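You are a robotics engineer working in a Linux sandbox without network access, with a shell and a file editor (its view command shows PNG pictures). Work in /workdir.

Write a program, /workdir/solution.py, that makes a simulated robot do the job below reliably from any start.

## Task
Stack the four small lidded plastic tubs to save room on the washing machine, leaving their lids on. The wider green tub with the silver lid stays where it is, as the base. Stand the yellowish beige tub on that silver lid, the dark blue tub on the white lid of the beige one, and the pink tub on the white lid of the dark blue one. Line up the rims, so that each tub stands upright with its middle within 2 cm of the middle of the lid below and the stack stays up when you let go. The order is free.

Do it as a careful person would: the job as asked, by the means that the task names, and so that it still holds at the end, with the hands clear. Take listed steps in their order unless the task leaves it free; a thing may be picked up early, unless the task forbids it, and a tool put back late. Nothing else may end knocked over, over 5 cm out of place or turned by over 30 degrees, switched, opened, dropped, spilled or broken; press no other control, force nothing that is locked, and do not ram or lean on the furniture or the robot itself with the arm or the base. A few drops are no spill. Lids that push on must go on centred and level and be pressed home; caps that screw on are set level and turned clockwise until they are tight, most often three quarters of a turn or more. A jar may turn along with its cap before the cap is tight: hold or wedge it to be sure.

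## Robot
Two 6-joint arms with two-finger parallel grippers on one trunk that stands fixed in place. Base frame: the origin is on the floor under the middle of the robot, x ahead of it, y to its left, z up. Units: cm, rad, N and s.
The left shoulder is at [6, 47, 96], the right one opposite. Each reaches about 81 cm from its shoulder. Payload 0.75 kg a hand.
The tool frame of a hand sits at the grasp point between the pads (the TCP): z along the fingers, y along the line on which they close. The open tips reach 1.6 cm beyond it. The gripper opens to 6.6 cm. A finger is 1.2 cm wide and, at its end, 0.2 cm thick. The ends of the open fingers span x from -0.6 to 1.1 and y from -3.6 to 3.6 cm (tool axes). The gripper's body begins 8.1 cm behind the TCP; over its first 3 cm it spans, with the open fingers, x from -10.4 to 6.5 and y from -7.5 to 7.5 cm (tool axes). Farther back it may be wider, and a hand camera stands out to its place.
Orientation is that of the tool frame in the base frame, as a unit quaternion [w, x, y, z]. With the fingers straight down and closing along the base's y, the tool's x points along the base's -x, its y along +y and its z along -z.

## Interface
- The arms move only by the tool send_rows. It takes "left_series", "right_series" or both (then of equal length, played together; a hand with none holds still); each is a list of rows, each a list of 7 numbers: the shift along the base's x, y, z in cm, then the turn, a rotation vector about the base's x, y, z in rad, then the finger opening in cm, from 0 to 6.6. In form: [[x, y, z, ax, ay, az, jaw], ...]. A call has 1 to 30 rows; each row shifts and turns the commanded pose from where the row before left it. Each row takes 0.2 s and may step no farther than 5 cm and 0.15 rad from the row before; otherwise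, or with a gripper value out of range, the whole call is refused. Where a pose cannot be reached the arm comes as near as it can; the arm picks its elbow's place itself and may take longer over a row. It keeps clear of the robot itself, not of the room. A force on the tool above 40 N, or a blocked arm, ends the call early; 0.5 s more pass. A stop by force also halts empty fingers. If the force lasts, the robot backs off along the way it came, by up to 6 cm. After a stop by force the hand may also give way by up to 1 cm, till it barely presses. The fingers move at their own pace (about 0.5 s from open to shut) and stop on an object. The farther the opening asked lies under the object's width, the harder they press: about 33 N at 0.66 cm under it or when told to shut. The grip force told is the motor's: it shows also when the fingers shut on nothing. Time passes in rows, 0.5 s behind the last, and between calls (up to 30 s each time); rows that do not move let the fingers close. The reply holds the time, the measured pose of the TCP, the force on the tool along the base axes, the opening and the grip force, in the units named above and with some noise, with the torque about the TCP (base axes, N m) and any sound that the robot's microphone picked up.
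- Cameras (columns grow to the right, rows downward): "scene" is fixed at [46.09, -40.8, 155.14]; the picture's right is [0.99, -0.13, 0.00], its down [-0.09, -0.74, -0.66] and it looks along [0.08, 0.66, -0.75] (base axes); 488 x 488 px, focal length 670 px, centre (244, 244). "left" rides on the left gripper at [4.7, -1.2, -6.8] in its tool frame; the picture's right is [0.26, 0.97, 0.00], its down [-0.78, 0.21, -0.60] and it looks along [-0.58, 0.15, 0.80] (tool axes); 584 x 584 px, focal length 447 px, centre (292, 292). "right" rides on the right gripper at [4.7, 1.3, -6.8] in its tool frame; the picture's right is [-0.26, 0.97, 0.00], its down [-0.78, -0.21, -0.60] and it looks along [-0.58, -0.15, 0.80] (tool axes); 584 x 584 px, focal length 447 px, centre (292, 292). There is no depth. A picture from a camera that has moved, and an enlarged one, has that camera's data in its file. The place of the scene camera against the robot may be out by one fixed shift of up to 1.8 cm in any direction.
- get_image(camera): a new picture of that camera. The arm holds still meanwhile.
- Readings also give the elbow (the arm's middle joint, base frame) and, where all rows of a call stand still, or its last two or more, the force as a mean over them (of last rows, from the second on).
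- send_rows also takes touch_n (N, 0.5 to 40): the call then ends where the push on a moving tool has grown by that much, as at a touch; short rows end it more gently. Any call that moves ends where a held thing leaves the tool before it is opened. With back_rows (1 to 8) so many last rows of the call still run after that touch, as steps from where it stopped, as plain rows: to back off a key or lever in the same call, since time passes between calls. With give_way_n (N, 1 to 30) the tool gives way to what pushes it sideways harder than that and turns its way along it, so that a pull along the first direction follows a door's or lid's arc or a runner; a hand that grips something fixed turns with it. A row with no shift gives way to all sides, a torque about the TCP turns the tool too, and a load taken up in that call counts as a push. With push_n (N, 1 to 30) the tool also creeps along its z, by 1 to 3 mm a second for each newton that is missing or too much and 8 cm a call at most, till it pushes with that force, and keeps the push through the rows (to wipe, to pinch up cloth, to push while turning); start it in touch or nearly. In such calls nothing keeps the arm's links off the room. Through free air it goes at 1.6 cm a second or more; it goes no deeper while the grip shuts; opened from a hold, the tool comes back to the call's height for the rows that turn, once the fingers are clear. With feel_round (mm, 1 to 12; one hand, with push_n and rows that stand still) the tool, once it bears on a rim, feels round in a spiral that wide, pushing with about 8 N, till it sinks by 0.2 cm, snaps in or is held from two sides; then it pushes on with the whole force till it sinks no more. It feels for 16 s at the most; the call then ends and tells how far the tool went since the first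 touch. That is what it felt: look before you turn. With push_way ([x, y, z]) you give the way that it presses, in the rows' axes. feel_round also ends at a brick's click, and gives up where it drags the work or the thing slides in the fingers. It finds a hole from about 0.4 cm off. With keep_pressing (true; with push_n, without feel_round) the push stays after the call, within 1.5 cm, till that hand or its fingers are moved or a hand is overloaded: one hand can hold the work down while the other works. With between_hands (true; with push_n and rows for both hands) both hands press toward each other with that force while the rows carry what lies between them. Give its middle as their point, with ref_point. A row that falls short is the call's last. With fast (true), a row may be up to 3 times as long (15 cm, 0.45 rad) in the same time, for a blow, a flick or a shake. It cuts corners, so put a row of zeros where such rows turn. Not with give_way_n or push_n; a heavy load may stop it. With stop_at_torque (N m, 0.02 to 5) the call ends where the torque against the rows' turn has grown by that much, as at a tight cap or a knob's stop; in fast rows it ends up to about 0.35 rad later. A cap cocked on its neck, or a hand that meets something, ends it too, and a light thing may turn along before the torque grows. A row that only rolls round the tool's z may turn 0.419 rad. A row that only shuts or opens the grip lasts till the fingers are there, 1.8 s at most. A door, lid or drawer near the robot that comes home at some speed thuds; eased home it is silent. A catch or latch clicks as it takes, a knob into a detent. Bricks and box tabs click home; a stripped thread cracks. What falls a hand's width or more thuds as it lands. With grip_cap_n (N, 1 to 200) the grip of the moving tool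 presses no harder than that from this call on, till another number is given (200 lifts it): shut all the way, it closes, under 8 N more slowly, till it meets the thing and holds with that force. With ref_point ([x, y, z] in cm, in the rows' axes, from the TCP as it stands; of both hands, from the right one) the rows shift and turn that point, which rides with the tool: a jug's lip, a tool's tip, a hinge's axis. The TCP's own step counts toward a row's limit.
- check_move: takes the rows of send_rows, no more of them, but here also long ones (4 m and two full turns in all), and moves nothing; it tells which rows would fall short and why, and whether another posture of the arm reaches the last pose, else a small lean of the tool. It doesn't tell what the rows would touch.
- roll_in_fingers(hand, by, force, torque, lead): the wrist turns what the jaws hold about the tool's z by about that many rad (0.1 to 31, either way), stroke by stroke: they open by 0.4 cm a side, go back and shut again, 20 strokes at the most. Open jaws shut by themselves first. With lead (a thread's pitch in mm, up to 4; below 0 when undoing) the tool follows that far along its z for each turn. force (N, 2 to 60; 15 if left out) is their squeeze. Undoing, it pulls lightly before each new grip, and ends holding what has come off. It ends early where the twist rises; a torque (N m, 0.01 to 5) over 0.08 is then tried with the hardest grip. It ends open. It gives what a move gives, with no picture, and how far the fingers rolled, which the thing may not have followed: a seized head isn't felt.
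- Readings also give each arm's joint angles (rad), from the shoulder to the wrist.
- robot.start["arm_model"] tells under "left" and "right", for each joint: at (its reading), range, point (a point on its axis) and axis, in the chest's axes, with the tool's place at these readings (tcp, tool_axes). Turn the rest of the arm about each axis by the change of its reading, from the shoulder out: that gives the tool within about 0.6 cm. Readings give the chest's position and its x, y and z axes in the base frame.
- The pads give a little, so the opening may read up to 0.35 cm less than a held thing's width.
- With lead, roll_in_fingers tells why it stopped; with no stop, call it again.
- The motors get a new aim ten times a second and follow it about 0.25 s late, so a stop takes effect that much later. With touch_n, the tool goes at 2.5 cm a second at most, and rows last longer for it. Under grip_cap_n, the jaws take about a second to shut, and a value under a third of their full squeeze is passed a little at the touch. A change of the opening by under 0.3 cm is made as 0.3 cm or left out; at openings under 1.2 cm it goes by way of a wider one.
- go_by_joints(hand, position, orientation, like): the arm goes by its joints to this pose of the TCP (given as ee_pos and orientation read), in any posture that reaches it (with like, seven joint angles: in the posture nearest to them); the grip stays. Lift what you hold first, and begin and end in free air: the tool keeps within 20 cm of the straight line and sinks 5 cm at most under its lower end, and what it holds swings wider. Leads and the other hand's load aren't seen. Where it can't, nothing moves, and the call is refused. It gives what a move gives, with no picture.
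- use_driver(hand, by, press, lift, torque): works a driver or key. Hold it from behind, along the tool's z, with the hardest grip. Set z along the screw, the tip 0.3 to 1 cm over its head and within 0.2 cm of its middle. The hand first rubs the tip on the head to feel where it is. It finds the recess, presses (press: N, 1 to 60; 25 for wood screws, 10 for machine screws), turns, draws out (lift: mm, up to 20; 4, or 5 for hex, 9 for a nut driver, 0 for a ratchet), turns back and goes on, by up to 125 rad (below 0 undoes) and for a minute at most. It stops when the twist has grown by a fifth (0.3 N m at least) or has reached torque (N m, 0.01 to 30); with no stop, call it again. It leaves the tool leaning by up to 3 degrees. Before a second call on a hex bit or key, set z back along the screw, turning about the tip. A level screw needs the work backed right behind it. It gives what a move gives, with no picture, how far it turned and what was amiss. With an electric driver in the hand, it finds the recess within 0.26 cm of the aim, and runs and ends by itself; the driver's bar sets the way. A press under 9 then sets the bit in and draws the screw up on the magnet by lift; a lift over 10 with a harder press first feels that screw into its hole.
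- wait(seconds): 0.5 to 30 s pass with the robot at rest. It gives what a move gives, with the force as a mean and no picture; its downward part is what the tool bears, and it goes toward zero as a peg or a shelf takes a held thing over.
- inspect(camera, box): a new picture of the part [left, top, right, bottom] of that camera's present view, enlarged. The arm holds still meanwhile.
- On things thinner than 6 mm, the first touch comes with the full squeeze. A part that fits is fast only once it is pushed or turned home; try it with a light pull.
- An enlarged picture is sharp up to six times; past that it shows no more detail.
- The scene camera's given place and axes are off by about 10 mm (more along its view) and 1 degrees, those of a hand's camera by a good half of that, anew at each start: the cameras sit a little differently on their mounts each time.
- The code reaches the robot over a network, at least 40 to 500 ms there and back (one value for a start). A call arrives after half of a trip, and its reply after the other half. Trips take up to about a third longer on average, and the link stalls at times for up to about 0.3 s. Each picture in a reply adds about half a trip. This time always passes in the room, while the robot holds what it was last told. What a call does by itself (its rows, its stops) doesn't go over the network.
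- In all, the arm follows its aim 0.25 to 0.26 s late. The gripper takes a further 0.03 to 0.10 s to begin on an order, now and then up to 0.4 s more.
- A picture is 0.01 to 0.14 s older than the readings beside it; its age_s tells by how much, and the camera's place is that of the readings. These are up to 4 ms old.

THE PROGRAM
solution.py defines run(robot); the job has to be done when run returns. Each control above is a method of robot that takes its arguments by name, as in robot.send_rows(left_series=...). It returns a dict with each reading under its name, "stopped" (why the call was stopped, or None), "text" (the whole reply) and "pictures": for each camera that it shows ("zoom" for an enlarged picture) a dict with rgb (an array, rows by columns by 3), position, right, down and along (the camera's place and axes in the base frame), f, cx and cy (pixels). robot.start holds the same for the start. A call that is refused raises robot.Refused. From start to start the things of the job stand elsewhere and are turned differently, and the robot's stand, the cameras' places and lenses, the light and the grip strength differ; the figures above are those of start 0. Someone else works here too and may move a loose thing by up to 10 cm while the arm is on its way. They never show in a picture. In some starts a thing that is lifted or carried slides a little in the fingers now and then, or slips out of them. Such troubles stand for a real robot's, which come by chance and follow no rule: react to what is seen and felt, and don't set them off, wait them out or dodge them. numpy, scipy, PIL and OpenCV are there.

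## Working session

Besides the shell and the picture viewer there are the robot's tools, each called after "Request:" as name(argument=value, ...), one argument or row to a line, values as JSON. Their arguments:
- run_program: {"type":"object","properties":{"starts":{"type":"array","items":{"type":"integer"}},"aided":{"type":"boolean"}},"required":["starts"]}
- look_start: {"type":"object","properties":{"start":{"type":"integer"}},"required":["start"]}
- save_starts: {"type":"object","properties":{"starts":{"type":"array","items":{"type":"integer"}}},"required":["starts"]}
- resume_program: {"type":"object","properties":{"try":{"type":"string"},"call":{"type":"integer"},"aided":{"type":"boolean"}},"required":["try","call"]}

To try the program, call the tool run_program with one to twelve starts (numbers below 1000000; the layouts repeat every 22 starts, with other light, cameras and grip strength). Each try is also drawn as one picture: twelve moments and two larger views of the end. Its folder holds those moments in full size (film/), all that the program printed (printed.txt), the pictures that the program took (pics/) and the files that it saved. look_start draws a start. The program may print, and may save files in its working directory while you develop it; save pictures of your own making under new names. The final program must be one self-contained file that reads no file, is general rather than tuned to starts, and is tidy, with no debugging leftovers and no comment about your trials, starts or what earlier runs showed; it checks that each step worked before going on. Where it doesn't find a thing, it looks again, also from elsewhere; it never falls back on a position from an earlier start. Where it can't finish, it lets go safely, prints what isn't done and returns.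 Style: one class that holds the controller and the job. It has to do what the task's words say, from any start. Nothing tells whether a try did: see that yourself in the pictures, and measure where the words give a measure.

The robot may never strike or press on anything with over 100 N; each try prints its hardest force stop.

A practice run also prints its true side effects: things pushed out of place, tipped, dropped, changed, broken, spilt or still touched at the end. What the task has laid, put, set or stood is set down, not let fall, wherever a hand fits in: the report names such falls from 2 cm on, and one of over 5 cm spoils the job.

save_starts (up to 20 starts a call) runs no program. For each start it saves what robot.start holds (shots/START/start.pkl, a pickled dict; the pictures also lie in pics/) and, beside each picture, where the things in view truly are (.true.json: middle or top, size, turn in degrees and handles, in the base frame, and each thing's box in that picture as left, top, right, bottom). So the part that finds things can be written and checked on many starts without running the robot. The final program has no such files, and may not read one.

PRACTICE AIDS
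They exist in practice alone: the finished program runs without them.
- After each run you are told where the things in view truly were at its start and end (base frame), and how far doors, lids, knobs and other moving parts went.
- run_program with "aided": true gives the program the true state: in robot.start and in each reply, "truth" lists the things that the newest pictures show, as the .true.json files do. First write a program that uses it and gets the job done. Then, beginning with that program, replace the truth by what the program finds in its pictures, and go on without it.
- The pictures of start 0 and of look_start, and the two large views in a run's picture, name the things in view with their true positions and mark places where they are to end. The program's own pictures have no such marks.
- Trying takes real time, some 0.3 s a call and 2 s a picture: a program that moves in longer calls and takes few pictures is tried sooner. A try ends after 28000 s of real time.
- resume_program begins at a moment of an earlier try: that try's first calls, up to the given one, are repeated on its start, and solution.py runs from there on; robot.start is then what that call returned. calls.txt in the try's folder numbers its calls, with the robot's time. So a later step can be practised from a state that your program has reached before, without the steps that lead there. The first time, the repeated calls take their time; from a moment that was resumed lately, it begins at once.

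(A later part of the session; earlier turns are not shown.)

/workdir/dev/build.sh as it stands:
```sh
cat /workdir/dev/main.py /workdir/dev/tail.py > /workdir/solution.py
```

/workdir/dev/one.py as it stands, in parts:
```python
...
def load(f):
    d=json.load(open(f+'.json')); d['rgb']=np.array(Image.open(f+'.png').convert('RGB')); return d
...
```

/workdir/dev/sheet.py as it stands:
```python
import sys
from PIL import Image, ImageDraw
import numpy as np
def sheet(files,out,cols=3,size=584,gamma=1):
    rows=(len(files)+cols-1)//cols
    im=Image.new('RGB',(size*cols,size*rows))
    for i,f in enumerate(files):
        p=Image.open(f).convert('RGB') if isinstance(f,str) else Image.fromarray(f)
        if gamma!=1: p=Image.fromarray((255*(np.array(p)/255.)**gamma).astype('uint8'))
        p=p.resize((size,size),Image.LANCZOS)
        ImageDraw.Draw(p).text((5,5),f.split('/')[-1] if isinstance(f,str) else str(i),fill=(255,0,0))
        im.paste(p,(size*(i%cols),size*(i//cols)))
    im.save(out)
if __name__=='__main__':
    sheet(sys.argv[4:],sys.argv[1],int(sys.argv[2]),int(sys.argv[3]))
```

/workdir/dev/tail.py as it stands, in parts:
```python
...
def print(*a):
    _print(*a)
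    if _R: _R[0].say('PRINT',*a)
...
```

Request:
run_program(
  starts=[88000,88001,88002,88003,88004,88005,88006,88007,88008,88009,88010],
)

```text
start 88000: the program ran to its end; ended at 426 s after 282 calls; force stops 0; side effects: none; picture: runs/029_start88000/film.png
truly, at the start (base frame, cm): body butter jar middle [62.3, -10.0, 87.5], turned 90.0 degrees; clay mask lid middle [64.3, 3.0, 89.8], turned 90.0 degrees; night cream jar middle [62.3, 16.0, 87.0], turned 90.0 degrees; body butter lid middle [62.3, -10.0, 90.8], turned 90.0 degrees; sugar scrub jar middle [52.3, -2.0, 87.0], turned 90.0 degrees; night cream lid middle [62.3, 16.0, 89.8], turned 90.0 degrees; sugar scrub lid middle [52.3, -2.0, 89.8], turned 90.0 degrees; washing machine soap drawer middle [45.3, 13.6, 77.0], slid to 0.0 (shut 0.0, open 20.0); tumble dryer start button middle [35.0, 32.5, 76.0], slid to -0.0 (shut 0.0, open 0.2); washing machine program dial middle [36.2, -4.5, 77.6], turned to -0.0 degrees (shut 0.0, open 315.0); clay mask jar middle [64.3, 3.0, 87.0], turned 90.0 degrees; tumble dryer power button middle [35.0, 43.0, 76.0], slid to -0.0 (shut 0.0, open 0.2); tap spout middle [76.5, -70.0, 113.0], turned to 0.0 degrees (shut 0.0, open 60.0)
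truly, at the end (base frame, cm): body butter jar middle [64.2, 3.4, 93.0], turned 105.0 degrees; clay mask lid middle [64.3, 3.0, 89.8], turned 90.0 degrees; night cream jar middle [63.8, 3.5, 99.0], turned 84.0 degrees; body butter lid middle [64.2, 3.4, 96.3], turned 105.0 degrees; sugar scrub jar middle [63.7, 3.7, 104.4], turned 102.0 degrees; night cream lid middle [63.8, 3.5, 101.7], turned 84.0 degrees; dosing cup middle [51.9, -23.0, 88.5], turned 90.0 degrees; sugar scrub lid middle [63.7, 3.7, 107.2], turned 102.0 degrees; washing machine soap drawer middle [45.3, 13.6, 77.0], slid to 0.0 (shut 0.0, open 20.0); washing machine program dial middle [36.2, -4.5, 77.6], turned to -0.0 degrees (shut 0.0, open 315.0); clay mask jar middle [64.3, 3.0, 87.0], turned 90.0 degrees; jug of liquid wash middle [71.9, -23.0, 91.5], turned -90.0 degrees; glass cleaner spray trigger middle [80.6, 20.7, 107.5], turned to -0.0 degrees (shut 0.0, open 20.0); glass cleaner spray middle [80.6, 17.0, 98.5], turned -90.0 degrees; limescale remover spray trigger middle [80.6, 4.7, 107.5], turned to -0.0 degrees (shut 0.0, open 20.0)
truly, parts that move: washing machine soap drawer slides from 0 (shut) to 200 (open) mm: 0 at the start, 0 to 0 on the way, 0 at the end; tumble dryer start button slides from 0 (shut) to 2 (open) mm: -0 at the start, -0 to -0 on the way, -0 at the end; washing machine program dial turns from 0 (shut) to 315 (open) degrees: -0 at the start, -0 to -0 on the way, -0 at the end; tumble dryer power button slides from 0 (shut) to 2 (open) mm: -0 at the start, -0 to -0 on the way, -0 at the end; tap spout turns from 0 (shut) to 60 (open) degrees: 0 at the start, 0 to 0 on the way, 0 at the end; tumble dryer program dial turns from 0 (shut) to 315 (open) degrees: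 -0 at the start, -0 to -0 on the way, -0 at the end; glass cleaner spray trigger turns from 0 (shut) to 20 (open) degrees: -0 at the start, -0 to -0 on the way, -0 at the end; limescale remover spray trigger turns from 0 (shut) to 20 (open) degrees: -0 at the start, -0 to -0 on the way, -0 at the end
Setback: the place for the pink tub is out of reach.
The tubs are stacked, 0.5, 0.3, 0.4 cm off the middles of the lids below.

start 88001: the program ran to its end; ended at 202 s after 120 calls; force stops 0; side effects: none; picture: runs/029_start88001/film.png
truly, at the start (base frame, cm): body butter jar middle [55.0, -16.9, 87.5], turned 90.0 degrees; clay mask lid middle [57.0, -3.9, 89.8], turned 90.0 degrees; night cream jar middle [55.0, 9.1, 87.0], turned 90.0 degrees; body butter lid middle [55.0, -16.9, 90.8], turned 90.0 degrees; sugar scrub jar middle [45.0, -8.9, 87.0], turned 90.0 degrees; night cream lid middle [55.0, 9.1, 89.8], turned 90.0 degrees; sugar scrub lid middle [45.0, -8.9, 89.8], turned 90.0 degrees; washing machine soap drawer middle [45.3, 13.6, 77.0], slid to 0.0 (shut 0.0, open 20.0); washing machine program dial middle [36.2, -4.5, 77.6], turned to -0.0 degrees (shut 0.0, open 315.0); clay mask jar middle [57.0, -3.9, 87.0], turned 90.0 degrees; tumble dryer start button middle [35.0, 32.5, 76.0], slid to -0.0 (shut 0.0, open 0.2)
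truly, at the end (base frame, cm): body butter jar middle [56.7, -3.7, 93.0], turned 100.0 degrees; clay mask lid middle [57.0, -3.9, 89.8], turned 90.0 degrees; night cream jar middle [56.8, -3.8, 99.0], turned 87.0 degrees; body butter lid middle [56.7, -3.7, 96.3], turned 100.0 degrees; sugar scrub jar middle [56.8, -3.8, 104.4], turned 85.0 degrees; night cream lid middle [56.8, -3.8, 101.7], turned 87.0 degrees; dosing cup middle [44.6, -29.9, 88.5], turned 90.0 degrees; sugar scrub lid middle [56.8, -3.8, 107.2], turned 85.0 degrees; washing machine power button middle [37.0, -20.0, 76.0], slid to -0.0 (shut 0.0, open 0.2); washing machine soap drawer middle [45.3, 13.6, 77.0], slid to 0.0 (shut 0.0, open 20.0); jug of liquid wash middle [64.6, -29.9, 91.5], turned -90.0 degrees; washing machine program dial middle [36.2, -4.5, 77.6], turned to -0.0 degrees (shut 0.0, open 315.0); clay mask jar middle [57.0, -3.9, 87.0], turned 90.0 degrees; glass cleaner spray trigger middle [80.6, 20.7, 107.5], turned to -0.0 degrees (shut 0.0, open 20.0)
truly, parts that move: washing machine soap drawer slides from 0 (shut) to 200 (open) mm: 0 at the start, 0 to 0 on the way, 0 at the end; washing machine program dial turns from 0 (shut) to 315 (open) degrees: -0 at the start, -0 to -0 on the way, -0 at the end; tumble dryer start button slides from 0 (shut) to 2 (open) mm: -0 at the start, -0 to -0 on the way, -0 at the end; tumble dryer power button slides from 0 (shut) to 2 (open) mm: -0 at the start, -0 to -0 on the way, -0 at the end; washing machine power button slides from 0 (shut) to 2 (open) mm: -0 at the start, -0 to -0 on the way, -0 at the end; washing machine start button slides from 0 (shut) to 2 (open) mm: -0 at the start, -0 to -0 on the way, -0 at the end; glass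 cleaner spray trigger turns from 0 (shut) to 20 (open) degrees: -0 at the start, -0 to -0 on the way, -0 at the end; washer tap lever turns from 0 (shut) to 90 (open) degrees: -0 at the start, -0 to -0 on the way, -0 at the end
The tubs are stacked, 0.4, 0.2, 0.0 cm off the middles of the lids below.

start 88002: the program ran to its end; ended at 234 s after 124 calls; force stops 0; side effects: none; picture: runs/029_start88002/film.png
truly, at the start (base frame, cm): body butter jar middle [50.8, -5.0, 87.5], turned 90.0 degrees; clay mask lid middle [52.8, 8.0, 89.8], turned 90.0 degrees; night cream jar middle [50.8, 21.0, 87.0], turned 90.0 degrees; body butter lid middle [50.8, -5.0, 90.8], turned 90.0 degrees; sugar scrub jar middle [40.8, 3.0, 87.0], turned 90.0 degrees; night cream lid middle [50.8, 21.0, 89.8], turned 90.0 degrees; sugar scrub lid middle [40.8, 3.0, 89.8], turned 90.0 degrees; clay mask jar middle [52.8, 8.0, 87.0], turned 90.0 degrees; washing machine soap drawer middle [45.3, 18.6, 77.0], slid to 0.0 (shut 0.0, open 20.0); tumble dryer start button middle [35.0, 37.5, 76.0], slid to -0.0 (shut 0.0, open 0.2); washing machine program dial middle [36.2, 0.5, 77.6], turned to -0.0 degrees (shut 0.0, open 315.0); tumble dryer power button middle [35.0, 48.0, 76.0], slid to -0.0 (shut 0.0, open 0.2)
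truly, at the end (base frame, cm): body butter jar middle [52.9, 7.3, 93.0], turned 101.0 degrees; clay mask lid middle [52.8, 8.0, 89.8], turned 90.0 degrees; night cream jar middle [52.7, 7.3, 99.0], turned 83.0 degrees; body butter lid middle [52.9, 7.3, 96.3], turned 101.0 degrees; sugar scrub jar middle [52.4, 7.7, 104.4], turned 96.0 degrees; night cream lid middle [52.7, 7.3, 101.7], turned 83.0 degrees; dosing cup middle [40.4, -18.0, 88.5], turned 90.0 degrees; sugar scrub lid middle [52.4, 7.7, 107.2], turned 96.0 degrees; jug of liquid wash middle [60.4, -18.0, 91.5], turned -90.0 degrees; washing machine program dial middle [36.2, 0.5, 77.6], turned to -0.0 degrees (shut 0.0, open 315.0); washing machine soap drawer middle [45.3, 18.6, 77.0], slid to 0.0 (shut 0.0, open 20.0); clay mask jar middle [52.8, 8.0, 87.0], turned 90.0 degrees
truly, parts that move: washing machine soap drawer slides from 0 (shut) to 200 (open) mm: 0 at the start, 0 to 0 on the way, 0 at the end; tumble dryer start button slides from 0 (shut) to 2 (open) mm: -0 at the start, -0 to -0 on the way, -0 at the end; washing machine program dial turns from 0 (shut) to 315 (open) degrees: -0 at the start, -0 to -0 on the way, -0 at the end; tumble dryer power button slides from 0 (shut) to 2 (open) mm: -0 at the start, -0 to -0 on the way, -0 at the end; washing machine start button slides from 0 (shut) to 2 (open) mm: -0 at the start, -0 to -0 on the way, -0 at the end; washing machine power button slides from 0 (shut) to 2 (open) mm: -0 at the start, -0 to -0 on the way, -0 at the end; limescale remover spray trigger turns from 0 (shut) to 20 (open) degrees: -0 at the start, -0 to -0 on the way, -0 at the end; washer tap lever turns from 0 (shut) to 90 (open) degrees: -0 at the start, -0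 to -0 on the way, -0 at the end
The tubs are stacked, 0.7, 0.2, 0.5 cm off the middles of the lids below.

start 88003: the program ran to its end; ended at 253 s after 157 calls; force stops 0; side effects: none; picture: runs/029_start88003/film.png
truly, at the start (base frame, cm): body butter jar middle [55.0, -14.1, 87.5], turned 90.0 degrees; clay mask lid middle [57.0, -1.1, 89.8], turned 90.0 degrees; night cream jar middle [55.0, 11.9, 87.0], turned 90.0 degrees; body butter lid middle [55.0, -14.1, 90.8], turned 90.0 degrees; sugar scrub jar middle [45.0, -6.1, 87.0], turned 90.0 degrees; night cream lid middle [55.0, 11.9, 89.8], turned 90.0 degrees; sugar scrub lid middle [45.0, -6.1, 89.8], turned 90.0 degrees; washing machine soap drawer middle [45.3, 13.6, 77.0], slid to 0.0 (shut 0.0, open 20.0); washing machine program dial middle [36.2, -4.5, 77.6], turned to -0.0 degrees (shut 0.0, open 315.0); clay mask jar middle [57.0, -1.1, 87.0], turned 90.0 degrees; tumble dryer start button middle [35.0, 32.5, 76.0], slid to -0.0 (shut 0.0, open 0.2); tap spout middle [76.5, -70.0, 113.0], turned to 0.0 degrees (shut 0.0, open 60.0)
truly, at the end (base frame, cm): body butter jar middle [56.8, -1.0, 93.0], turned 104.0 degrees; clay mask lid middle [57.0, -1.1, 89.8], turned 90.0 degrees; night cream jar middle [56.7, -1.0, 99.0], turned 81.0 degrees; body butter lid middle [56.8, -1.0, 96.3], turned 104.0 degrees; sugar scrub jar middle [56.3, -1.0, 104.4], turned 87.0 degrees; night cream lid middle [56.7, -1.0, 101.7], turned 81.0 degrees; dosing cup middle [44.6, -27.1, 88.5], turned 90.0 degrees; sugar scrub lid middle [56.3, -1.0, 107.2], turned 87.0 degrees; washing machine power button middle [37.0, -20.0, 76.0], slid to -0.0 (shut 0.0, open 0.2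); washing machine soap drawer middle [45.3, 13.6, 77.0], slid to 0.0 (shut 0.0, open 20.0); washing machine program dial middle [36.2, -4.5, 77.6], turned to -0.0 degrees (shut 0.0, open 315.0); jug of liquid wash middle [64.6, -27.1, 91.5], turned -90.0 degrees; clay mask jar middle [57.0, -1.1, 87.0], turned 90.0 degrees
truly, parts that move: washing machine soap drawer slides from 0 (shut) to 200 (open) mm: 0 at the start, 0 to 0 on the way, 0 at the end; washing machine program dial turns from 0 (shut) to 315 (open) degrees: -0 at the start, -0 to -0 on the way, -0 at the end; tumble dryer start button slides from 0 (shut) to 2 (open) mm: -0 at the start, -0 to -0 on the way, -0 at the end; tap spout turns from 0 (shut) to 60 (open) degrees: 0 at the start, 0 to 0 on the way, 0 at the end; tumble dryer program dial turns from 0 (shut) to 315 (open) degrees: -0 at the start, -0 to -0 on the way, -0 at the end; glass cleaner spray trigger turns from 0 (shut) to 20 (open) degrees: -0 at the start, -0 to -0 on the way, -0 at the end; tumble dryer power button slides from 0 (shut) to 2 (open) mm: -0 at the start, -0 to -0 on the way, -0 at the end; washing machine power button slides from 0 (shut) to 2 (open) mm: -0 at the start, -0 to -0 on the way, -0 at the end
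The tubs are stacked, 0.2, 0.1, 0.3 cm off the middles of the lids below.

start 88004: the program ran to its end; ended at 217 s after 120 calls; force stops 0; side effects: none; picture: runs/029_start88004/film.png
truly, at the start (base frame, cm): body butter jar middle [55.0, -13.5, 87.5], turned 90.0 degrees; clay mask lid middle [57.0, -0.5, 89.8], turned 90.0 degrees; night cream jar middle [55.0, 12.5, 87.0], turned 90.0 degrees; body butter lid middle [55.0, -13.5, 90.8], turned 90.0 degrees; sugar scrub jar middle [45.0, -5.5, 87.0], turned 90.0 degrees; night cream lid middle [55.0, 12.5, 89.8], turned 90.0 degrees; sugar scrub lid middle [45.0, -5.5, 89.8], turned 90.0 degrees; washing machine program dial middle [36.2, -4.5, 77.6], turned to -0.0 degrees (shut 0.0, open 315.0); washing machine soap drawer middle [45.3, 13.6, 77.0], slid to 0.0 (shut 0.0, open 20.0); clay mask jar middle [57.0, -0.5, 87.0], turned 90.0 degrees; tumble dryer start button middle [35.0, 32.5, 76.0], slid to -0.0 (shut 0.0, open 0.2)
truly, at the end (base frame, cm): body butter jar middle [56.7, -0.4, 93.0], turned 104.0 degrees; clay mask lid middle [57.0, -0.5, 89.8], turned 90.0 degrees; night cream jar middle [56.2, -0.7, 99.0], turned 80.0 degrees; body butter lid middle [56.7, -0.4, 96.3], turned 104.0 degrees; sugar scrub jar middle [56.4, -0.9, 104.4], turned 86.0 degrees; night cream lid middle [56.2, -0.7, 101.7], turned 80.0 degrees; dosing cup middle [44.6, -26.5, 88.5], turned 90.0 degrees; sugar scrub lid middle [56.3, -0.9, 107.2], turned 86.0 degrees; washing machine power button middle [37.0, -20.0, 76.0], slid to -0.0 (shut 0.0, open 0.2); washing machine soap drawer middle [45.3, 13.6, 77.0], slid to 0.0 (shut 0.0, open 20.0); washing machine program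 dial middle [36.2, -4.5, 77.6], turned to -0.0 degrees (shut 0.0, open 315.0); jug of liquid wash middle [64.6, -26.5, 91.5], turned -90.0 degrees; clay mask jar middle [57.0, -0.5, 87.0], turned 90.0 degrees
truly, parts that move: washing machine program dial turns from 0 (shut) to 315 (open) degrees: -0 at the start, -0 to -0 on the way, -0 at the end; washing machine soap drawer slides from 0 (shut) to 200 (open) mm: 0 at the start, 0 to 0 on the way, 0 at the end; tumble dryer start button slides from 0 (shut) to 2 (open) mm: -0 at the start, -0 to -0 on the way, -0 at the end; tumble dryer power button slides from 0 (shut) to 2 (open) mm: -0 at the start, -0 to -0 on the way, -0 at the end; tumble dryer program dial turns from 0 (shut) to 315 (open) degrees: -0 at the start, -0 to -0 on the way, -0 at the end; glass cleaner spray trigger turns from 0 (shut) to 20 (open) degrees: -0 at the start, -0 to -0 on the way, -0 at the end; tap spout turns from 0 (shut) to 60 (open) degrees: 0 at the start, 0 to 0 on the way, 0 at the end; washing machine power button slides from 0 (shut) to 2 (open) mm: -0 at the start, -0 to -0 on the way, -0 at the end
The tubs are stacked, 0.2, 0.6, 0.2 cm off the middles of the lids below.

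start 88005: the program ran to its end; ended at 505 s after 259 calls; force stops 1, the hardest at 40 N; side effects: none; picture: runs/029_start88005/film.png
truly, at the start (base frame, cm): body butter jar middle [55.0, -6.2, 87.5], turned 90.0 degrees; clay mask lid middle [57.0, 6.8, 89.8], turned 90.0 degrees; night cream jar middle [55.0, 19.8, 87.0], turned 90.0 degrees; body butter lid middle [55.0, -6.2, 90.8], turned 90.0 degrees; sugar scrub jar middle [45.0, 1.8, 87.0], turned 90.0 degrees; night cream lid middle [55.0, 19.8, 89.8], turned 90.0 degrees; sugar scrub lid middle [45.0, 1.8, 89.8], turned 90.0 degrees; tumble dryer start button middle [35.0, 32.5, 76.0], slid to -0.0 (shut 0.0, open 0.2); clay mask jar middle [57.0, 6.8, 87.0], turned 90.0 degrees; washing machine soap drawer middle [45.3, 13.6, 77.0], slid to 0.0 (shut 0.0, open 20.0); washing machine program dial middle [36.2, -4.5, 77.6], turned to -0.0 degrees (shut 0.0, open 315.0); tumble dryer power button middle [35.0, 43.0, 76.0], slid to -0.0 (shut 0.0, open 0.2)
truly, at the end (base frame, cm): body butter jar middle [56.9, 7.0, 93.0], turned 106.0 degrees; clay mask lid middle [57.0, 6.8, 89.8], turned 90.0 degrees; night cream jar middle [56.5, 7.0, 99.0], turned 68.0 degrees; body butter lid middle [56.9, 7.0, 96.3], turned 106.0 degrees; sugar scrub jar middle [56.2, 7.4, 104.4], turned 105.0 degrees; night cream lid middle [56.5, 7.0, 101.7], turned 68.0 degrees; dosing cup middle [44.6, -19.2, 88.5], turned 90.0 degrees; sugar scrub lid middle [56.2, 7.4, 107.2], turned 105.0 degrees; washing machine program dial middle [36.2, -4.5, 77.6], turned to -0.0 degrees (shut 0.0, open 315.0); jug of liquid wash middle [64.6, -19.2, 91.5], turned -90.0 degrees; washing machine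 soap drawer middle [45.3, 13.6, 77.0], slid to 0.0 (shut 0.0, open 20.0); clay mask jar middle [57.0, 6.8, 87.0], turned 90.0 degrees
truly, parts that move: tumble dryer start button slides from 0 (shut) to 2 (open) mm: -0 at the start, -0 to -0 on the way, -0 at the end; washing machine soap drawer slides from 0 (shut) to 200 (open) mm: 0 at the start, 0 to 0 on the way, 0 at the end; washing machine program dial turns from 0 (shut) to 315 (open) degrees: -0 at the start, -0 to -0 on the way, -0 at the end; tumble dryer power button slides from 0 (shut) to 2 (open) mm: -0 at the start, -0 to -0 on the way, -0 at the end; washing machine power button slides from 0 (shut) to 2 (open) mm: -0 at the start, -0 to -0 on the way, -0 at the end; washing machine start button slides from 0 (shut) to 2 (open) mm: -0 at the start, -0 to -0 on the way, -0 at the end; limescale remover spray trigger turns from 0 (shut) to 20 (open) degrees: -0 at the start, -0 to -0 on the way, -0 at the end; glass cleaner spray trigger turns from 0 (shut) to 20 (open) degrees: -0 at the start, -0 to -0 on the way, -0 at the end
Setback: the left arm's move is cut short: stopped in row 11 (left hand): the force on the tool passed its limit at 40 N (the readings are from after the stop); the commanded pose is now the measured one.
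Setback: the left arm's move is cut short: stopped in row 13 (left hand): the held thing left the tool; the commanded pose is now the measured one.
The tubs are stacked, 0.2, 0.4, 0.5 cm off the middles of the lids below.

start 88006: the program ran to its end; ended at 355 s after 221 calls; force stops 0; side effects: none; picture: runs/029_start88006/film.png
truly, at the start (base frame, cm): body butter jar middle [63.5, -20.0, 87.5], turned 90.0 degrees; clay mask lid middle [65.5, -7.0, 89.8], turned 90.0 degrees; night cream jar middle [63.5, 6.0, 87.0], turned 90.0 degrees; body butter lid middle [63.5, -20.0, 90.8], turned 90.0 degrees; sugar scrub jar middle [53.5, -12.0, 87.0], turned 90.0 degrees; night cream lid middle [63.5, 6.0, 89.8], turned 90.0 degrees; washing machine soap drawer middle [45.3, 3.6, 77.0], slid to 0.0 (shut 0.0, open 20.0); sugar scrub lid middle [53.5, -12.0, 89.8], turned 90.0 degrees; tumble dryer start button middle [35.0, 22.5, 76.0], slid to -0.0 (shut 0.0, open 0.2); washing machine program dial middle [36.2, -14.5, 77.6], turned to -0.0 degrees (shut 0.0, open 315.0); tumble dryer power button middle [35.0, 33.0, 76.0], slid to -0.0 (shut 0.0, open 0.2); clay mask jar middle [65.5, -7.0, 87.0], turned 90.0 degrees
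truly, at the end (base frame, cm): body butter jar middle [65.5, -7.0, 93.0], turned 101.0 degrees; clay mask lid middle [65.5, -7.0, 89.8], turned 90.0 degrees; night cream jar middle [65.3, -6.9, 99.0], turned 62.0 degrees; body butter lid middle [65.5, -7.0, 96.3], turned 101.0 degrees; sugar scrub jar middle [65.0, -6.8, 104.4], turned 88.0 degrees; night cream lid middle [65.3, -6.9, 101.7], turned 62.0 degrees; dosing cup middle [53.1, -33.0, 88.5], turned 90.0 degrees; sugar scrub lid middle [65.0, -6.8, 107.2], turned 88.0 degrees; washing machine program dial middle [36.2, -14.5, 77.6], turned to -0.0 degrees (shut 0.0, open 315.0); washing machine soap drawer middle [45.3, 3.6, 77.0], slid to 0.0 (shut 0.0, open 20.0); clay mask jar middle [65.5, -7.0, 87.0], turned 90.0 degrees; jug of liquid wash middle [73.1, -33.0, 91.5], turned -90.0 degrees; glass cleaner spray trigger middle [80.6, 10.7, 107.5], turned to -0.0 degrees (shut 0.0, open 20.0); glass cleaner spray middle [80.6, 7.0, 98.5], turned -90.0 degrees; limescale remover spray trigger middle [80.6, -5.3, 107.5], turned to -0.0 degrees (shut 0.0, open 20.0); hand-wash bowl middle [74.6, 35.0, 90.1], turned 90.0 degrees
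truly, parts that move: washing machine soap drawer slides from 0 (shut) to 200 (open) mm: 0 at the start, 0 to 0 on the way, 0 at the end; tumble dryer start button slides from 0 (shut) to 2 (open) mm: -0 at the start, -0 to -0 on the way, -0 at the end; washing machine program dial turns from 0 (shut) to 315 (open) degrees: -0 at the start, -0 to -0 on the way, -0 at the end; tumble dryer power button slides from 0 (shut) to 2 (open) mm: -0 at the start, -0 to -0 on the way, -0 at the end; tumble dryer program dial turns from 0 (shut) to 315 (open) degrees: -0 at the start, -0 to -0 on the way, -0 at the end; glass cleaner spray trigger turns from 0 (shut) to 20 (open) degrees: -0 at the start, -0 to -0 on the way, -0 at the end; washing machine start button slides from 0 (shut) to 2 (open) mm: -0 at the start, -0 to -0 on the way, -0 at the end; washing machine power button slides from 0 (shut) to 2 (open) mm: -0 at the start, -0 to -0 on the way, -0 at the end
Setback: the beige tub has slid in the fingers.
Setback: the pink tub has slid in the fingers.
The tubs are stacked, 0.0, 0.1, 0.3 cm off the middles of the lids below.

start 88007: the program ran to its end; ended at 260 s after 160 calls; force stops 0; side effects: none; picture: runs/029_start88007/film.png
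truly, at the start (base frame, cm): body butter jar middle [61.1, 0.0, 87.5], turned 90.0 degrees; clay mask lid middle [63.1, 13.0, 89.8], turned 90.0 degrees; night cream jar middle [61.1, 26.0, 87.0], turned 90.0 degrees; body butter lid middle [61.1, 0.0, 90.8], turned 90.0 degrees; sugar scrub jar middle [51.1, 8.0, 87.0], turned 90.0 degrees; night cream lid middle [61.1, 26.0, 89.8], turned 90.0 degrees; sugar scrub lid middle [51.1, 8.0, 89.8], turned 90.0 degrees; washing machine soap drawer middle [45.3, 23.6, 77.0], slid to 0.0 (shut 0.0, open 20.0); washing machine program dial middle [36.2, 5.5, 77.6], turned to -0.0 degrees (shut 0.0, open 315.0); clay mask jar middle [63.1, 13.0, 87.0], turned 90.0 degrees; tumble dryer start button middle [35.0, 42.5, 76.0], slid to -0.0 (shut 0.0, open 0.2); dosing cup middle [50.7, -13.0, 88.5], turned 90.0 degrees
truly, at the end (base frame, cm): body butter jar middle [63.1, 13.3, 93.0], turned 100.0 degrees; clay mask lid middle [63.1, 13.0, 89.8], turned 90.0 degrees; night cream jar middle [63.1, 13.0, 99.0], turned 80.0 degrees; body butter lid middle [63.1, 13.3, 96.3], turned 100.0 degrees; sugar scrub jar middle [63.1, 13.2, 104.4], turned 100.0 degrees; night cream lid middle [63.1, 13.0, 101.7], turned 80.0 degrees; dosing cup middle [50.7, -13.0, 88.5], turned 90.0 degrees; sugar scrub lid middle [63.1, 13.2, 107.2], turned 100.0 degrees; washing machine soap drawer middle [45.3, 23.6, 77.0], slid to 0.0 (shut 0.0, open 20.0); clay mask jar middle [63.1, 13.0, 87.0], turned 90.0 degrees; washing machine program dial middle [36.2, 5.5, 77.6], turned to -0.0 degrees (shut 0.0, open 315.0); jug of liquid wash middle [70.7, -13.0, 91.5], turned -90.0 degrees; glass cleaner spray trigger middle [80.6, 30.7,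 107.5], turned to -0.0 degrees (shut 0.0, open 20.0)
truly, parts that move: washing machine soap drawer slides from 0 (shut) to 200 (open) mm: 0 at the start, 0 to 0 on the way, 0 at the end; washing machine program dial turns from 0 (shut) to 315 (open) degrees: -0 at the start, -0 to -0 on the way, -0 at the end; tumble dryer start button slides from 0 (shut) to 2 (open) mm: -0 at the start, -0 to -0 on the way, -0 at the end; tumble dryer power button slides from 0 (shut) to 2 (open) mm: -0 at the start, -0 to -0 on the way, -0 at the end; glass cleaner spray trigger turns from 0 (shut) to 20 (open) degrees: -0 at the start, -0 to -0 on the way, -0 at the end; washing machine start button slides from 0 (shut) to 2 (open) mm: -0 at the start, -0 to -0 on the way, -0 at the end; washing machine power button slides from 0 (shut) to 2 (open) mm: -0 at the start, -0 to -0 on the way, -0 at the end; limescale remover spray trigger turns from 0 (shut) to 20 (open) degrees: -0 at the start, -0 to -0 on the way, -0 at the end
The tubs are stacked, 0.3, 0.3, 0.1 cm off the middles of the lids below.

start 88008: the program ran to its end; ended at 276 s after 165 calls; force stops 0; side effects: none; picture: runs/029_start88008/film.png
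truly, at the start (base frame, cm): body butter jar middle [55.0, -5.7, 87.5], turned 90.0 degrees; clay mask lid middle [57.0, 7.3, 89.8], turned 90.0 degrees; night cream jar middle [55.0, 20.3, 87.0], turned 90.0 degrees; body butter lid middle [55.0, -5.7, 90.8], turned 90.0 degrees; sugar scrub jar middle [45.0, 2.3, 87.0], turned 90.0 degrees; night cream lid middle [55.0, 20.3, 89.8], turned 90.0 degrees; sugar scrub lid middle [45.0, 2.3, 89.8], turned 90.0 degrees; washing machine program dial middle [36.2, -4.5, 77.6], turned to -0.0 degrees (shut 0.0, open 315.0); washing machine soap drawer middle [45.3, 13.6, 77.0], slid to 0.0 (shut 0.0, open 20.0); clay mask jar middle [57.0, 7.3, 87.0], turned 90.0 degrees; tumble dryer start button middle [35.0, 32.5, 76.0], slid to -0.0 (shut 0.0, open 0.2); dosing cup middle [44.6, -18.7, 88.5], turned 90.0 degrees
truly, at the end (base frame, cm): body butter jar middle [57.2, 7.3, 93.0], turned 100.0 degrees; clay mask lid middle [57.0, 7.3, 89.8], turned 90.0 degrees; night cream jar middle [57.2, 7.5, 99.0], turned 83.0 degrees; body butter lid middle [57.2, 7.3, 96.3], turned 100.0 degrees; sugar scrub jar middle [57.1, 7.7, 104.4], turned 101.0 degrees; night cream lid middle [57.2, 7.5, 101.7], turned 83.0 degrees; dosing cup middle [44.6, -18.7, 88.5], turned 90.0 degrees; sugar scrub lid middle [57.1, 7.7, 107.2], turned 101.0 degrees; washing machine program dial middle [36.2, -4.5, 77.6], turned to -0.0 degrees (shut 0.0, open 315.0); jug of liquid wash middle [64.6, -18.7, 91.5], turned -90.0 degrees; washing machine soap drawer middle [45.3, 13.6, 77.0], slid to 0.0 (shut 0.0, open 20.0); clay mask jar middle [57.0, 7.3, 87.0], turned 90.0 degrees
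truly, parts that move: washing machine program dial turns from 0 (shut) to 315 (open) degrees: -0 at the start, -0 to -0 on the way, -0 at the end; washing machine soap drawer slides from 0 (shut) to 200 (open) mm: 0 at the start, 0 to 0 on the way, 0 at the end; tumble dryer start button slides from 0 (shut) to 2 (open) mm: -0 at the start, -0 to -0 on the way, -0 at the end; tumble dryer power button slides from 0 (shut) to 2 (open) mm: -0 at the start, -0 to -0 on the way, -0 at the end; washing machine power button slides from 0 (shut) to 2 (open) mm: -0 at the start, -0 to -0 on the way, -0 at the end; washing machine start button slides from 0 (shut) to 2 (open) mm: -0 at the start, -0 to -0 on the way, -0 at the end; limescale remover spray trigger turns from 0 (shut) to 20 (open) degrees: -0 at the start, -0 to -0 on the way, -0 at the end; glass cleaner spray trigger turns from 0 (shut) to 20 (open) degrees: -0 at the start, -0 to -0 on the way, -0 at the end
The tubs are stacked, 0.1, 0.2, 0.2 cm off the middles of the lids below.

start 88009: the program ran to its end; ended at 289 s after 155 calls; force stops 0; side effects: none; picture: runs/029_start88009/film.png
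truly, at the start (base frame, cm): body butter jar middle [55.0, -5.8, 87.5], turned 90.0 degrees; clay mask lid middle [57.0, 7.2, 89.8], turned 90.0 degrees; night cream jar middle [55.0, 20.2, 87.0], turned 90.0 degrees; body butter lid middle [55.0, -5.8, 90.8], turned 90.0 degrees; sugar scrub jar middle [45.0, 2.2, 87.0], turned 90.0 degrees; night cream lid middle [55.0, 20.2, 89.8], turned 90.0 degrees; dosing cup middle [44.6, -18.8, 88.5], turned 90.0 degrees; sugar scrub lid middle [45.0, 2.2, 89.8], turned 90.0 degrees; washing machine program dial middle [36.2, -4.5, 77.6], turned to -0.0 degrees (shut 0.0, open 315.0); washing machine power button middle [37.0, -20.0, 76.0], slid to -0.0 (shut 0.0, open 0.2); washing machine start button middle [37.0, -30.5, 76.0], slid to -0.0 (shut 0.0, open 0.2); jug of liquid wash middle [64.6, -18.8, 91.5], turned -90.0 degrees; clay mask jar middle [57.0, 7.2, 87.0], turned 90.0 degrees; tumble dryer start button middle [35.0, 32.5, 76.0], slid to -0.0 (shut 0.0, open 0.2); washing machine soap drawer middle [45.3, 13.6, 77.0], slid to 0.0 (shut 0.0, open 20.0); tumble dryer power button middle [35.0, 43.0, 76.0], slid to -0.0 (shut 0.0, open 0.2)
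truly, at the end (base frame, cm): body butter jar middle [57.0, 7.3, 93.0], turned 97.0 degrees; clay mask lid middle [57.0, 7.2, 89.8], turned 90.0 degrees; night cream jar middle [56.9, 7.5, 98.9], turned 83.0 degrees; body butter lid middle [57.0, 7.3, 96.3], turned 97.0 degrees; sugar scrub jar middle [56.8, 7.9, 104.4], turned 100.0 degrees; night cream lid middle [56.9, 7.5, 101.7], turned 83.0 degrees; dosing cup middle [44.6, -18.8, 88.5], turned 90.0 degrees; sugar scrub lid middle [56.8, 7.9, 107.2], turned 100.0 degrees; washing machine program dial middle [36.2, -4.5, 77.6], turned to -0.0 degrees (shut 0.0, open 315.0); washing machine power button middle [37.0, -20.0, 76.0], slid to -0.0 (shut 0.0, open 0.2); jug of liquid wash middle [64.6, -18.8, 91.5], turned -90.0 degrees; washing machine soap drawer middle [45.3, 13.6, 77.0], slid to 0.0 (shut 0.0, open 20.0); clay mask jar middle [57.0, 7.2, 87.0], turned 90.0 degrees
truly, parts that move: washing machine program dial turns from 0 (shut) to 315 (open) degrees: -0 at the start, -0 to -0 on the way, -0 at the end; washing machine power button slides from 0 (shut) to 2 (open) mm: -0 at the start, -0 to -0 on the way, -0 at the end; washing machine start button slides from 0 (shut) to 2 (open) mm: -0 at the start, -0 to -0 on the way, -0 at the end; tumble dryer start button slides from 0 (shut) to 2 (open) mm: -0 at the start, -0 to -0 on the way, -0 at the end; washing machine soap drawer slides from 0 (shut) to 200 (open) mm: 0 at the start, 0 to 0 on the way, 0 at the end; tumble dryer power button slides from 0 (shut) to 2 (open) mm: -0 at the start, -0 to -0 on the way, -0 at the end; limescale remover spray trigger turns from 0 (shut) to 20 (open) degrees: -0 at the start, -0 to -0 on the way,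 -0 at the end; washer tap lever turns from 0 (shut) to 90 (open) degrees: -0 at the start, -0 to -0 on the way, -0 at the end
The tubs are stacked, 0.1, 0.4, 0.4 cm off the middles of the lids below.

start 88010: the program ran to its end; ended at 285 s after 189 calls; force stops 0; side effects: none; picture: runs/029_start88010/film.png
truly, at the start (base frame, cm): body butter jar middle [55.3, -10.0, 87.5], turned 90.0 degrees; clay mask lid middle [57.3, 3.0, 89.8], turned 90.0 degrees; night cream jar middle [55.3, 16.0, 87.0], turned 90.0 degrees; body butter lid middle [55.3, -10.0, 90.8], turned 90.0 degrees; sugar scrub jar middle [45.3, -2.0, 87.0], turned 90.0 degrees; night cream lid middle [55.3, 16.0, 89.8], turned 90.0 degrees; sugar scrub lid middle [45.3, -2.0, 89.8], turned 90.0 degrees; clay mask jar middle [57.3, 3.0, 87.0], turned 90.0 degrees; tumble dryer start button middle [40.0, 32.5, 76.0], slid to -0.0 (shut 0.0, open 0.2); washing machine soap drawer middle [50.3, 13.6, 77.0], slid to 0.0 (shut 0.0, open 20.0); washing machine program dial middle [41.2, -4.5, 77.6], turned to -0.0 degrees (shut 0.0, open 315.0); tumble dryer power button middle [40.0, 43.0, 76.0], slid to -0.0 (shut 0.0, open 0.2)
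truly, at the end (base frame, cm): body butter jar middle [57.1, 3.1, 93.0], turned 95.0 degrees; clay mask lid middle [57.3, 3.0, 89.8], turned 90.0 degrees; night cream jar middle [57.1, 2.8, 99.0], turned 82.0 degrees; body butter lid middle [57.1, 3.1, 96.3], turned 95.0 degrees; sugar scrub jar middle [57.2, 2.9, 104.4], turned 101.0 degrees; night cream lid middle [57.1, 2.8, 101.7], turned 82.0 degrees; dosing cup middle [44.9, -23.0, 88.5], turned 90.0 degrees; sugar scrub lid middle [57.2, 2.9, 107.2], turned 101.0 degrees; washing machine power button middle [42.0, -20.0, 76.0], slid to -0.0 (shut 0.0, open 0.2); washing machine program dial middle [41.2, -4.5, 77.6], turned to -0.0 degrees (shut 0.0, open 315.0); jug of liquid wash middle [64.9, -23.0, 91.5], turned -90.0 degrees; washing machine soap drawer middle [50.3, 13.6, 77.0], slid to 0.0 (shut 0.0, open 20.0); clay mask jar middle [57.3, 3.0, 87.0], turned 90.0 degrees
truly, parts that move: tumble dryer start button slides from 0 (shut) to 2 (open) mm: -0 at the start, -0 to -0 on the way, -0 at the end; washing machine soap drawer slides from 0 (shut) to 200 (open) mm: 0 at the start, 0 to 0 on the way, 0 at the end; washing machine program dial turns from 0 (shut) to 315 (open) degrees: -0 at the start, -0 to -0 on the way, -0 at the end; tumble dryer power button slides from 0 (shut) to 2 (open) mm: -0 at the start, -0 to -0 on the way, -0 at the end; washing machine power button slides from 0 (shut) to 2 (open) mm: -0 at the start, -0 to -0 on the way, -0 at the end; washing machine start button slides from 0 (shut) to 2 (open) mm: -0 at the start, -0 to -0 on the way, -0 at the end; limescale remover spray trigger turns from 0 (shut) to 20 (open) degrees: -0 at the start, -0 to -0 on the way,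 -0 at the end; washer tap lever turns from 0 (shut) to 90 (open) degrees: -0 at the start, -0 to -0 on the way, -0 at the end
Setback: the beige tub has slid in the fingers.
The tubs are stacked, 0.2, 0.2, 0.1 cm off the middles of the lids below.
```

```bash
cd /workdir; cmp solution.py dev/main.py && echo same; python - <<'E'
import glob,json
for run in ('029_start88005','029_start88000'):
    fs=sorted(glob.glob(f'runs/{run}/pics/*.png'))
    calls=[l.split() for l in open(f'runs/{run}/calls.txt')]
    imgs=[c for c in calls if c[3]=='get_image']
    fs=[f for f in fs if not f.split('/')[-1].startswith('000')]
    print(run,len(fs),len(imgs))
    print(' '.join(f"{f.split('/')[-1][:5]}@{float(c[1]):.0f}" for f,c in zip(fs,imgs)))
E
grep -v -E "(send_rows|get_image|go_by_joints) *$" runs/029_start88005/calls.txt | head
```

```text
same
029_start88005 122 122
005_l@7 007_l@11 010_l@16 014_l@22 020_r@34 022_r@38 025_r@44 029_r@50 035_l@70 036_r@70 038_l@74 041_l@78 043_l@81 046_l@84 048_l@87 051_l@89 053_l@93 054_r@94 057_l@97 058_r@98 061_l@101 062_r@102 073_l@121 074_r@122 079_l@132 080_r@133 082_l@136 085_l@139 088_l@147 090_l@150 092_l@153 095_l@157 097_l@161 102_l@171 103_r@172 106_l@175 107_r@176 109_l@178 110_r@179 112_l@182 113_r@182 121_l@202 122_r@203 127_l@217 128_r@218 130_r@221 133_r@224 135_r@229 137_r@231 139_r@234 141_r@236 144_l@243 145_r@244 147_l@246 148_r@247 150_l@249 151_r@250 159_l@265 160_r@266 164_l@276 165_r@276 167_l@279 169_l@283 171_l@287 174_l@289 176_l@293 178_l@297 182_l@306 183_r@307 185_l@310 186_r@311 188_l@314 189_r@314 196_l@332 197_r@333 199_l@339 200_r@340 202_l@343 205_l@347 207_l@351 209_l@353 211_l@356 219_l@373 220_r@374 222_l@381 223_r@382 226_l@385 228_l@388 230_l@391 232_l@393 234_l@398 236_l@400 238_l@403 241_l@407 243_l@412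 244_r@413 246_l@416 247_r@417 249_l@419 250_r@420 258_l@436 259_r@436 261_l@443 262_r@444 264_l@447 266_l@451 269_l@455 271_l@458 273_l@460 275_l@466 277_l@472 278_r@473 280_l@476 281_r@477 284_l@480 285_r@481 287_l@484 288_r@484 290_l@487 291_r@488 298_l@504 299_r@505
029_start88000 136 136
005_l@5 007_l@8 010_l@13 014_l@18 019_r@28 021_r@31 024_r@36 028_r@42 034_l@54 035_r@55 037_l@57 039_l@59 042_l@63 044_l@65 046_l@67 049_l@68 052_l@75 053_r@75 055_l@77 056_r@78 058_l@80 059_r@80 062_l@81 063_r@82 074_l@97 075_r@98 080_l@111 081_r@111 084_r@113 086_r@116 089_r@118 091_r@124 094_r@126 096_r@128 098_r@131 101_l@137 102_r@138 104_l@140 105_r@140 107_l@142 108_r@142 119_l@157 120_r@157 122_l@163 123_r@164 126_l@166 128_l@168 130_l@172 132_l@173 135_l@175 137_l@177 139_l@184 140_r@184 143_l@186 144_r@186 146_l@188 147_r@188 155_l@201 156_r@202 161_l@213 162_r@213 164_l@215 166_l@218 169_l@221 171_l@223 173_l@225 175_l@226 177_l@233 179_r@233 181_l@235 182_r@235 184_l@237 185_r@237 193_l@250 194_r@251 196_l@256 197_r@256 199_l@259 202_l@261 204_l@264 206_l@265 208_l@267 210_l@271 214_l@279 215_r@280 217_l@282 218_r@282 220_l@284 221_r@284 223_l@286 224_r@286 226_l@288 227_r@289 229_l@291 230_r@291 239_l@308 240_r@309 242_l@314 243_r@315 245_l@317 247_l@320 249_l@321 252_l@325 254_l@326 256_l@328 258_l@332 262_l@342 263_r@342 266_l@354 267_r@354 269_l@357 270_r@357 272_l@359 273_r@359 276_l@360 277_r@361 282_l@371 283_r@371 285_l@377 286_r@377 289_l@380 291_l@382 293_l@386 295_l@388 297_l@390 299_l@394 303_l@404 304_r@404 306_l@407 307_r@407 309_l@409 310_r@409 312_l@411 313_r@411 320_l@426 321_r@426
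```

View /workdir/runs/029_start88005/film.png

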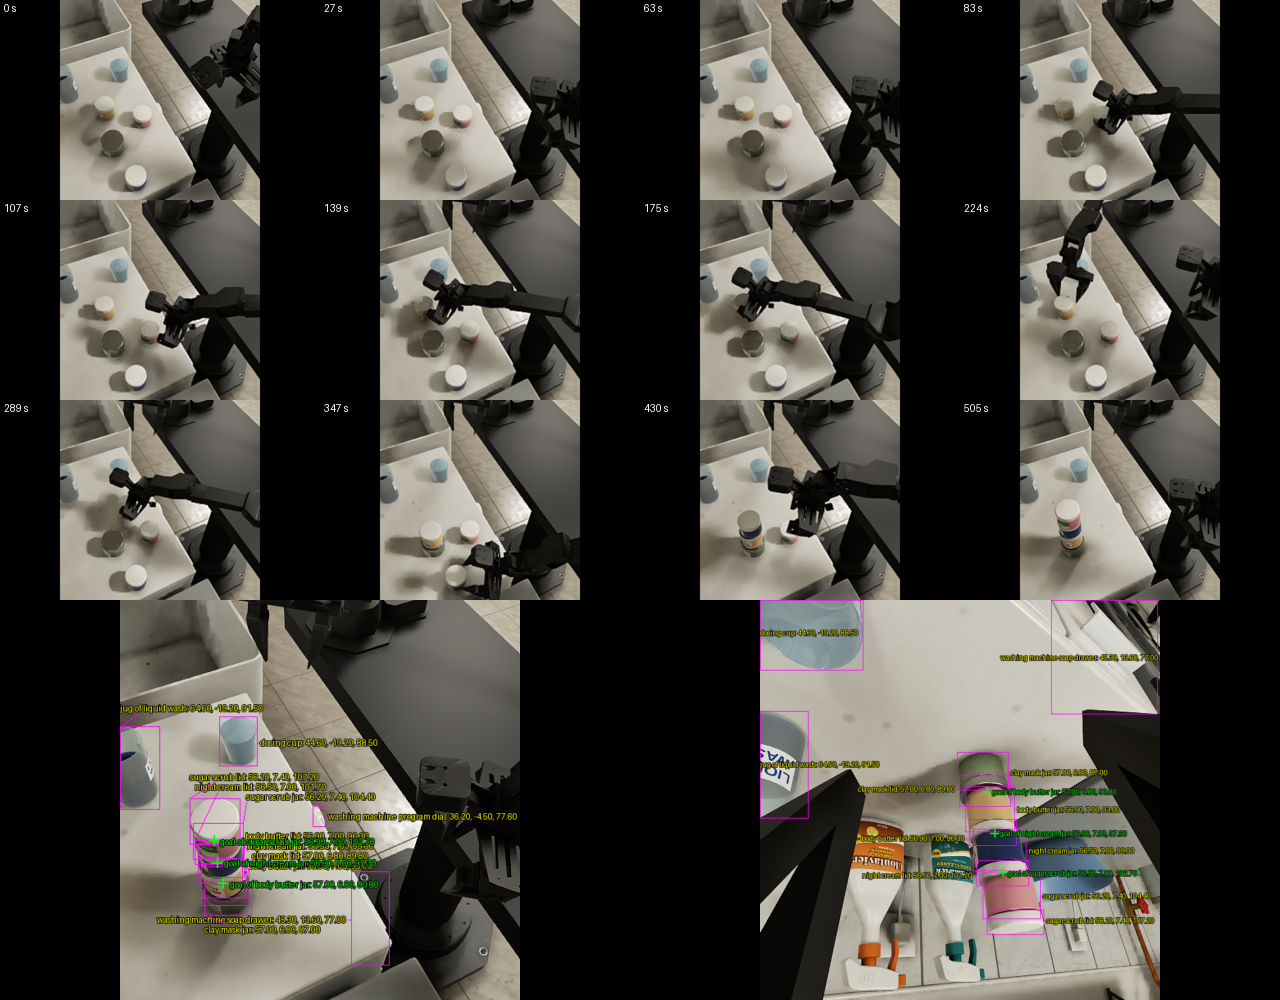

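```bash
cd /workdir/dev; A=../runs/029_start88005/pics; B=../runs/029_start88000/pics; python sheet.py a.png 4 380 $A/092_left.png $A/097_left.png $A/102_left.png $A/103_right.png $B/256_left.png $B/258_left.png $B/262_left.png $B/263_right.png; awk '$2>150 && $2<176' ../runs/029_start88005/calls.txt; for f in $A/092_left $A/095_left $A/097_left $A/102_left $B/256_left $B/258_left $B/262_left $B/266_left; do python -c "import json,sys;d=json.load(open('$f.json'));print('$f'[-9:],d['position'],d['along'])"; done
```

```text
70 150.3 s get_image
71 152.6 s send_rows
72 153.0 s get_image
73 156.5 s send_rows
74 157.0 s get_image
75 160.3 s send_rows
76 160.8 s get_image
77 164.1 s send_rows
78 165.2 s go_by_joints
79 171.0 s send_rows
80 171.4 s get_image
81 172.1 s get_image
82 174.5 s send_rows
83 174.9 s get_image
84 175.6 s get_image
/092_left [48.9, -0.7, 89.97] [0.7736, -0.62, -0.1308]
/095_left [48.92, -0.75, 92.18] [0.7726, -0.6171, -0.149]
/097_left [48.68, -0.83, 98.4] [0.7748, -0.6191, -0.1284]
/102_left [48.74, -0.98, 93.54] [0.7733, -0.6146, -0.1556]
/256_left [46.37, 3.79, 90.8] [0.7887, -0.6003, 0.133]
/258_left [45.63, 3.26, 108.59] [0.812, -0.5743, 0.1043]
/262_left [55.13, 8.19, 110.28] [0.8943, -0.4454, 0.0423]
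/266_left [46.04, 2.81, 94.64] [0.8093, -0.5842, -0.061]
```

View /workdir/dev/a.png

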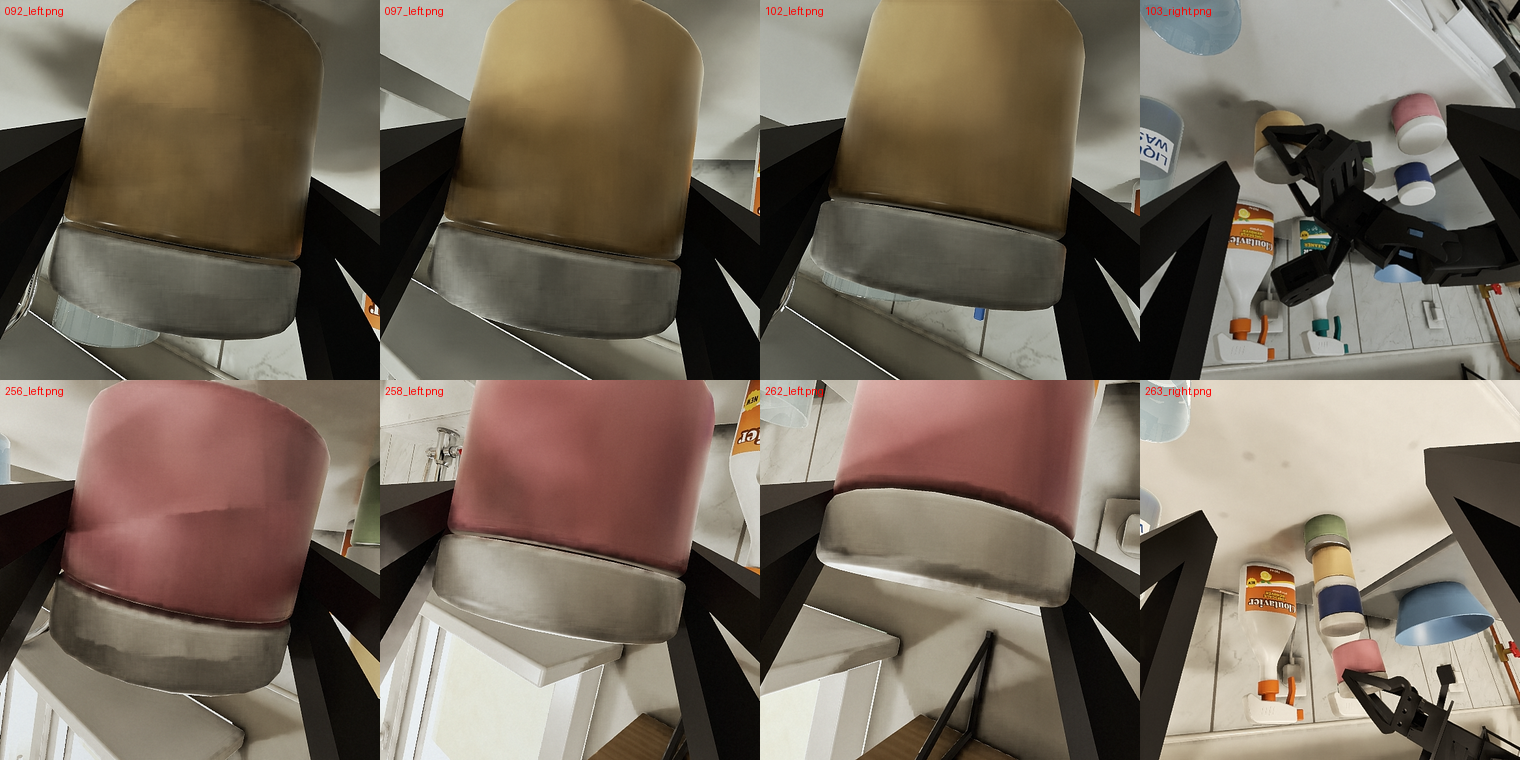

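```bash
cd /workdir; sh dev/build.sh; wc -l solution.py
```

```text
1251 solution.py
```

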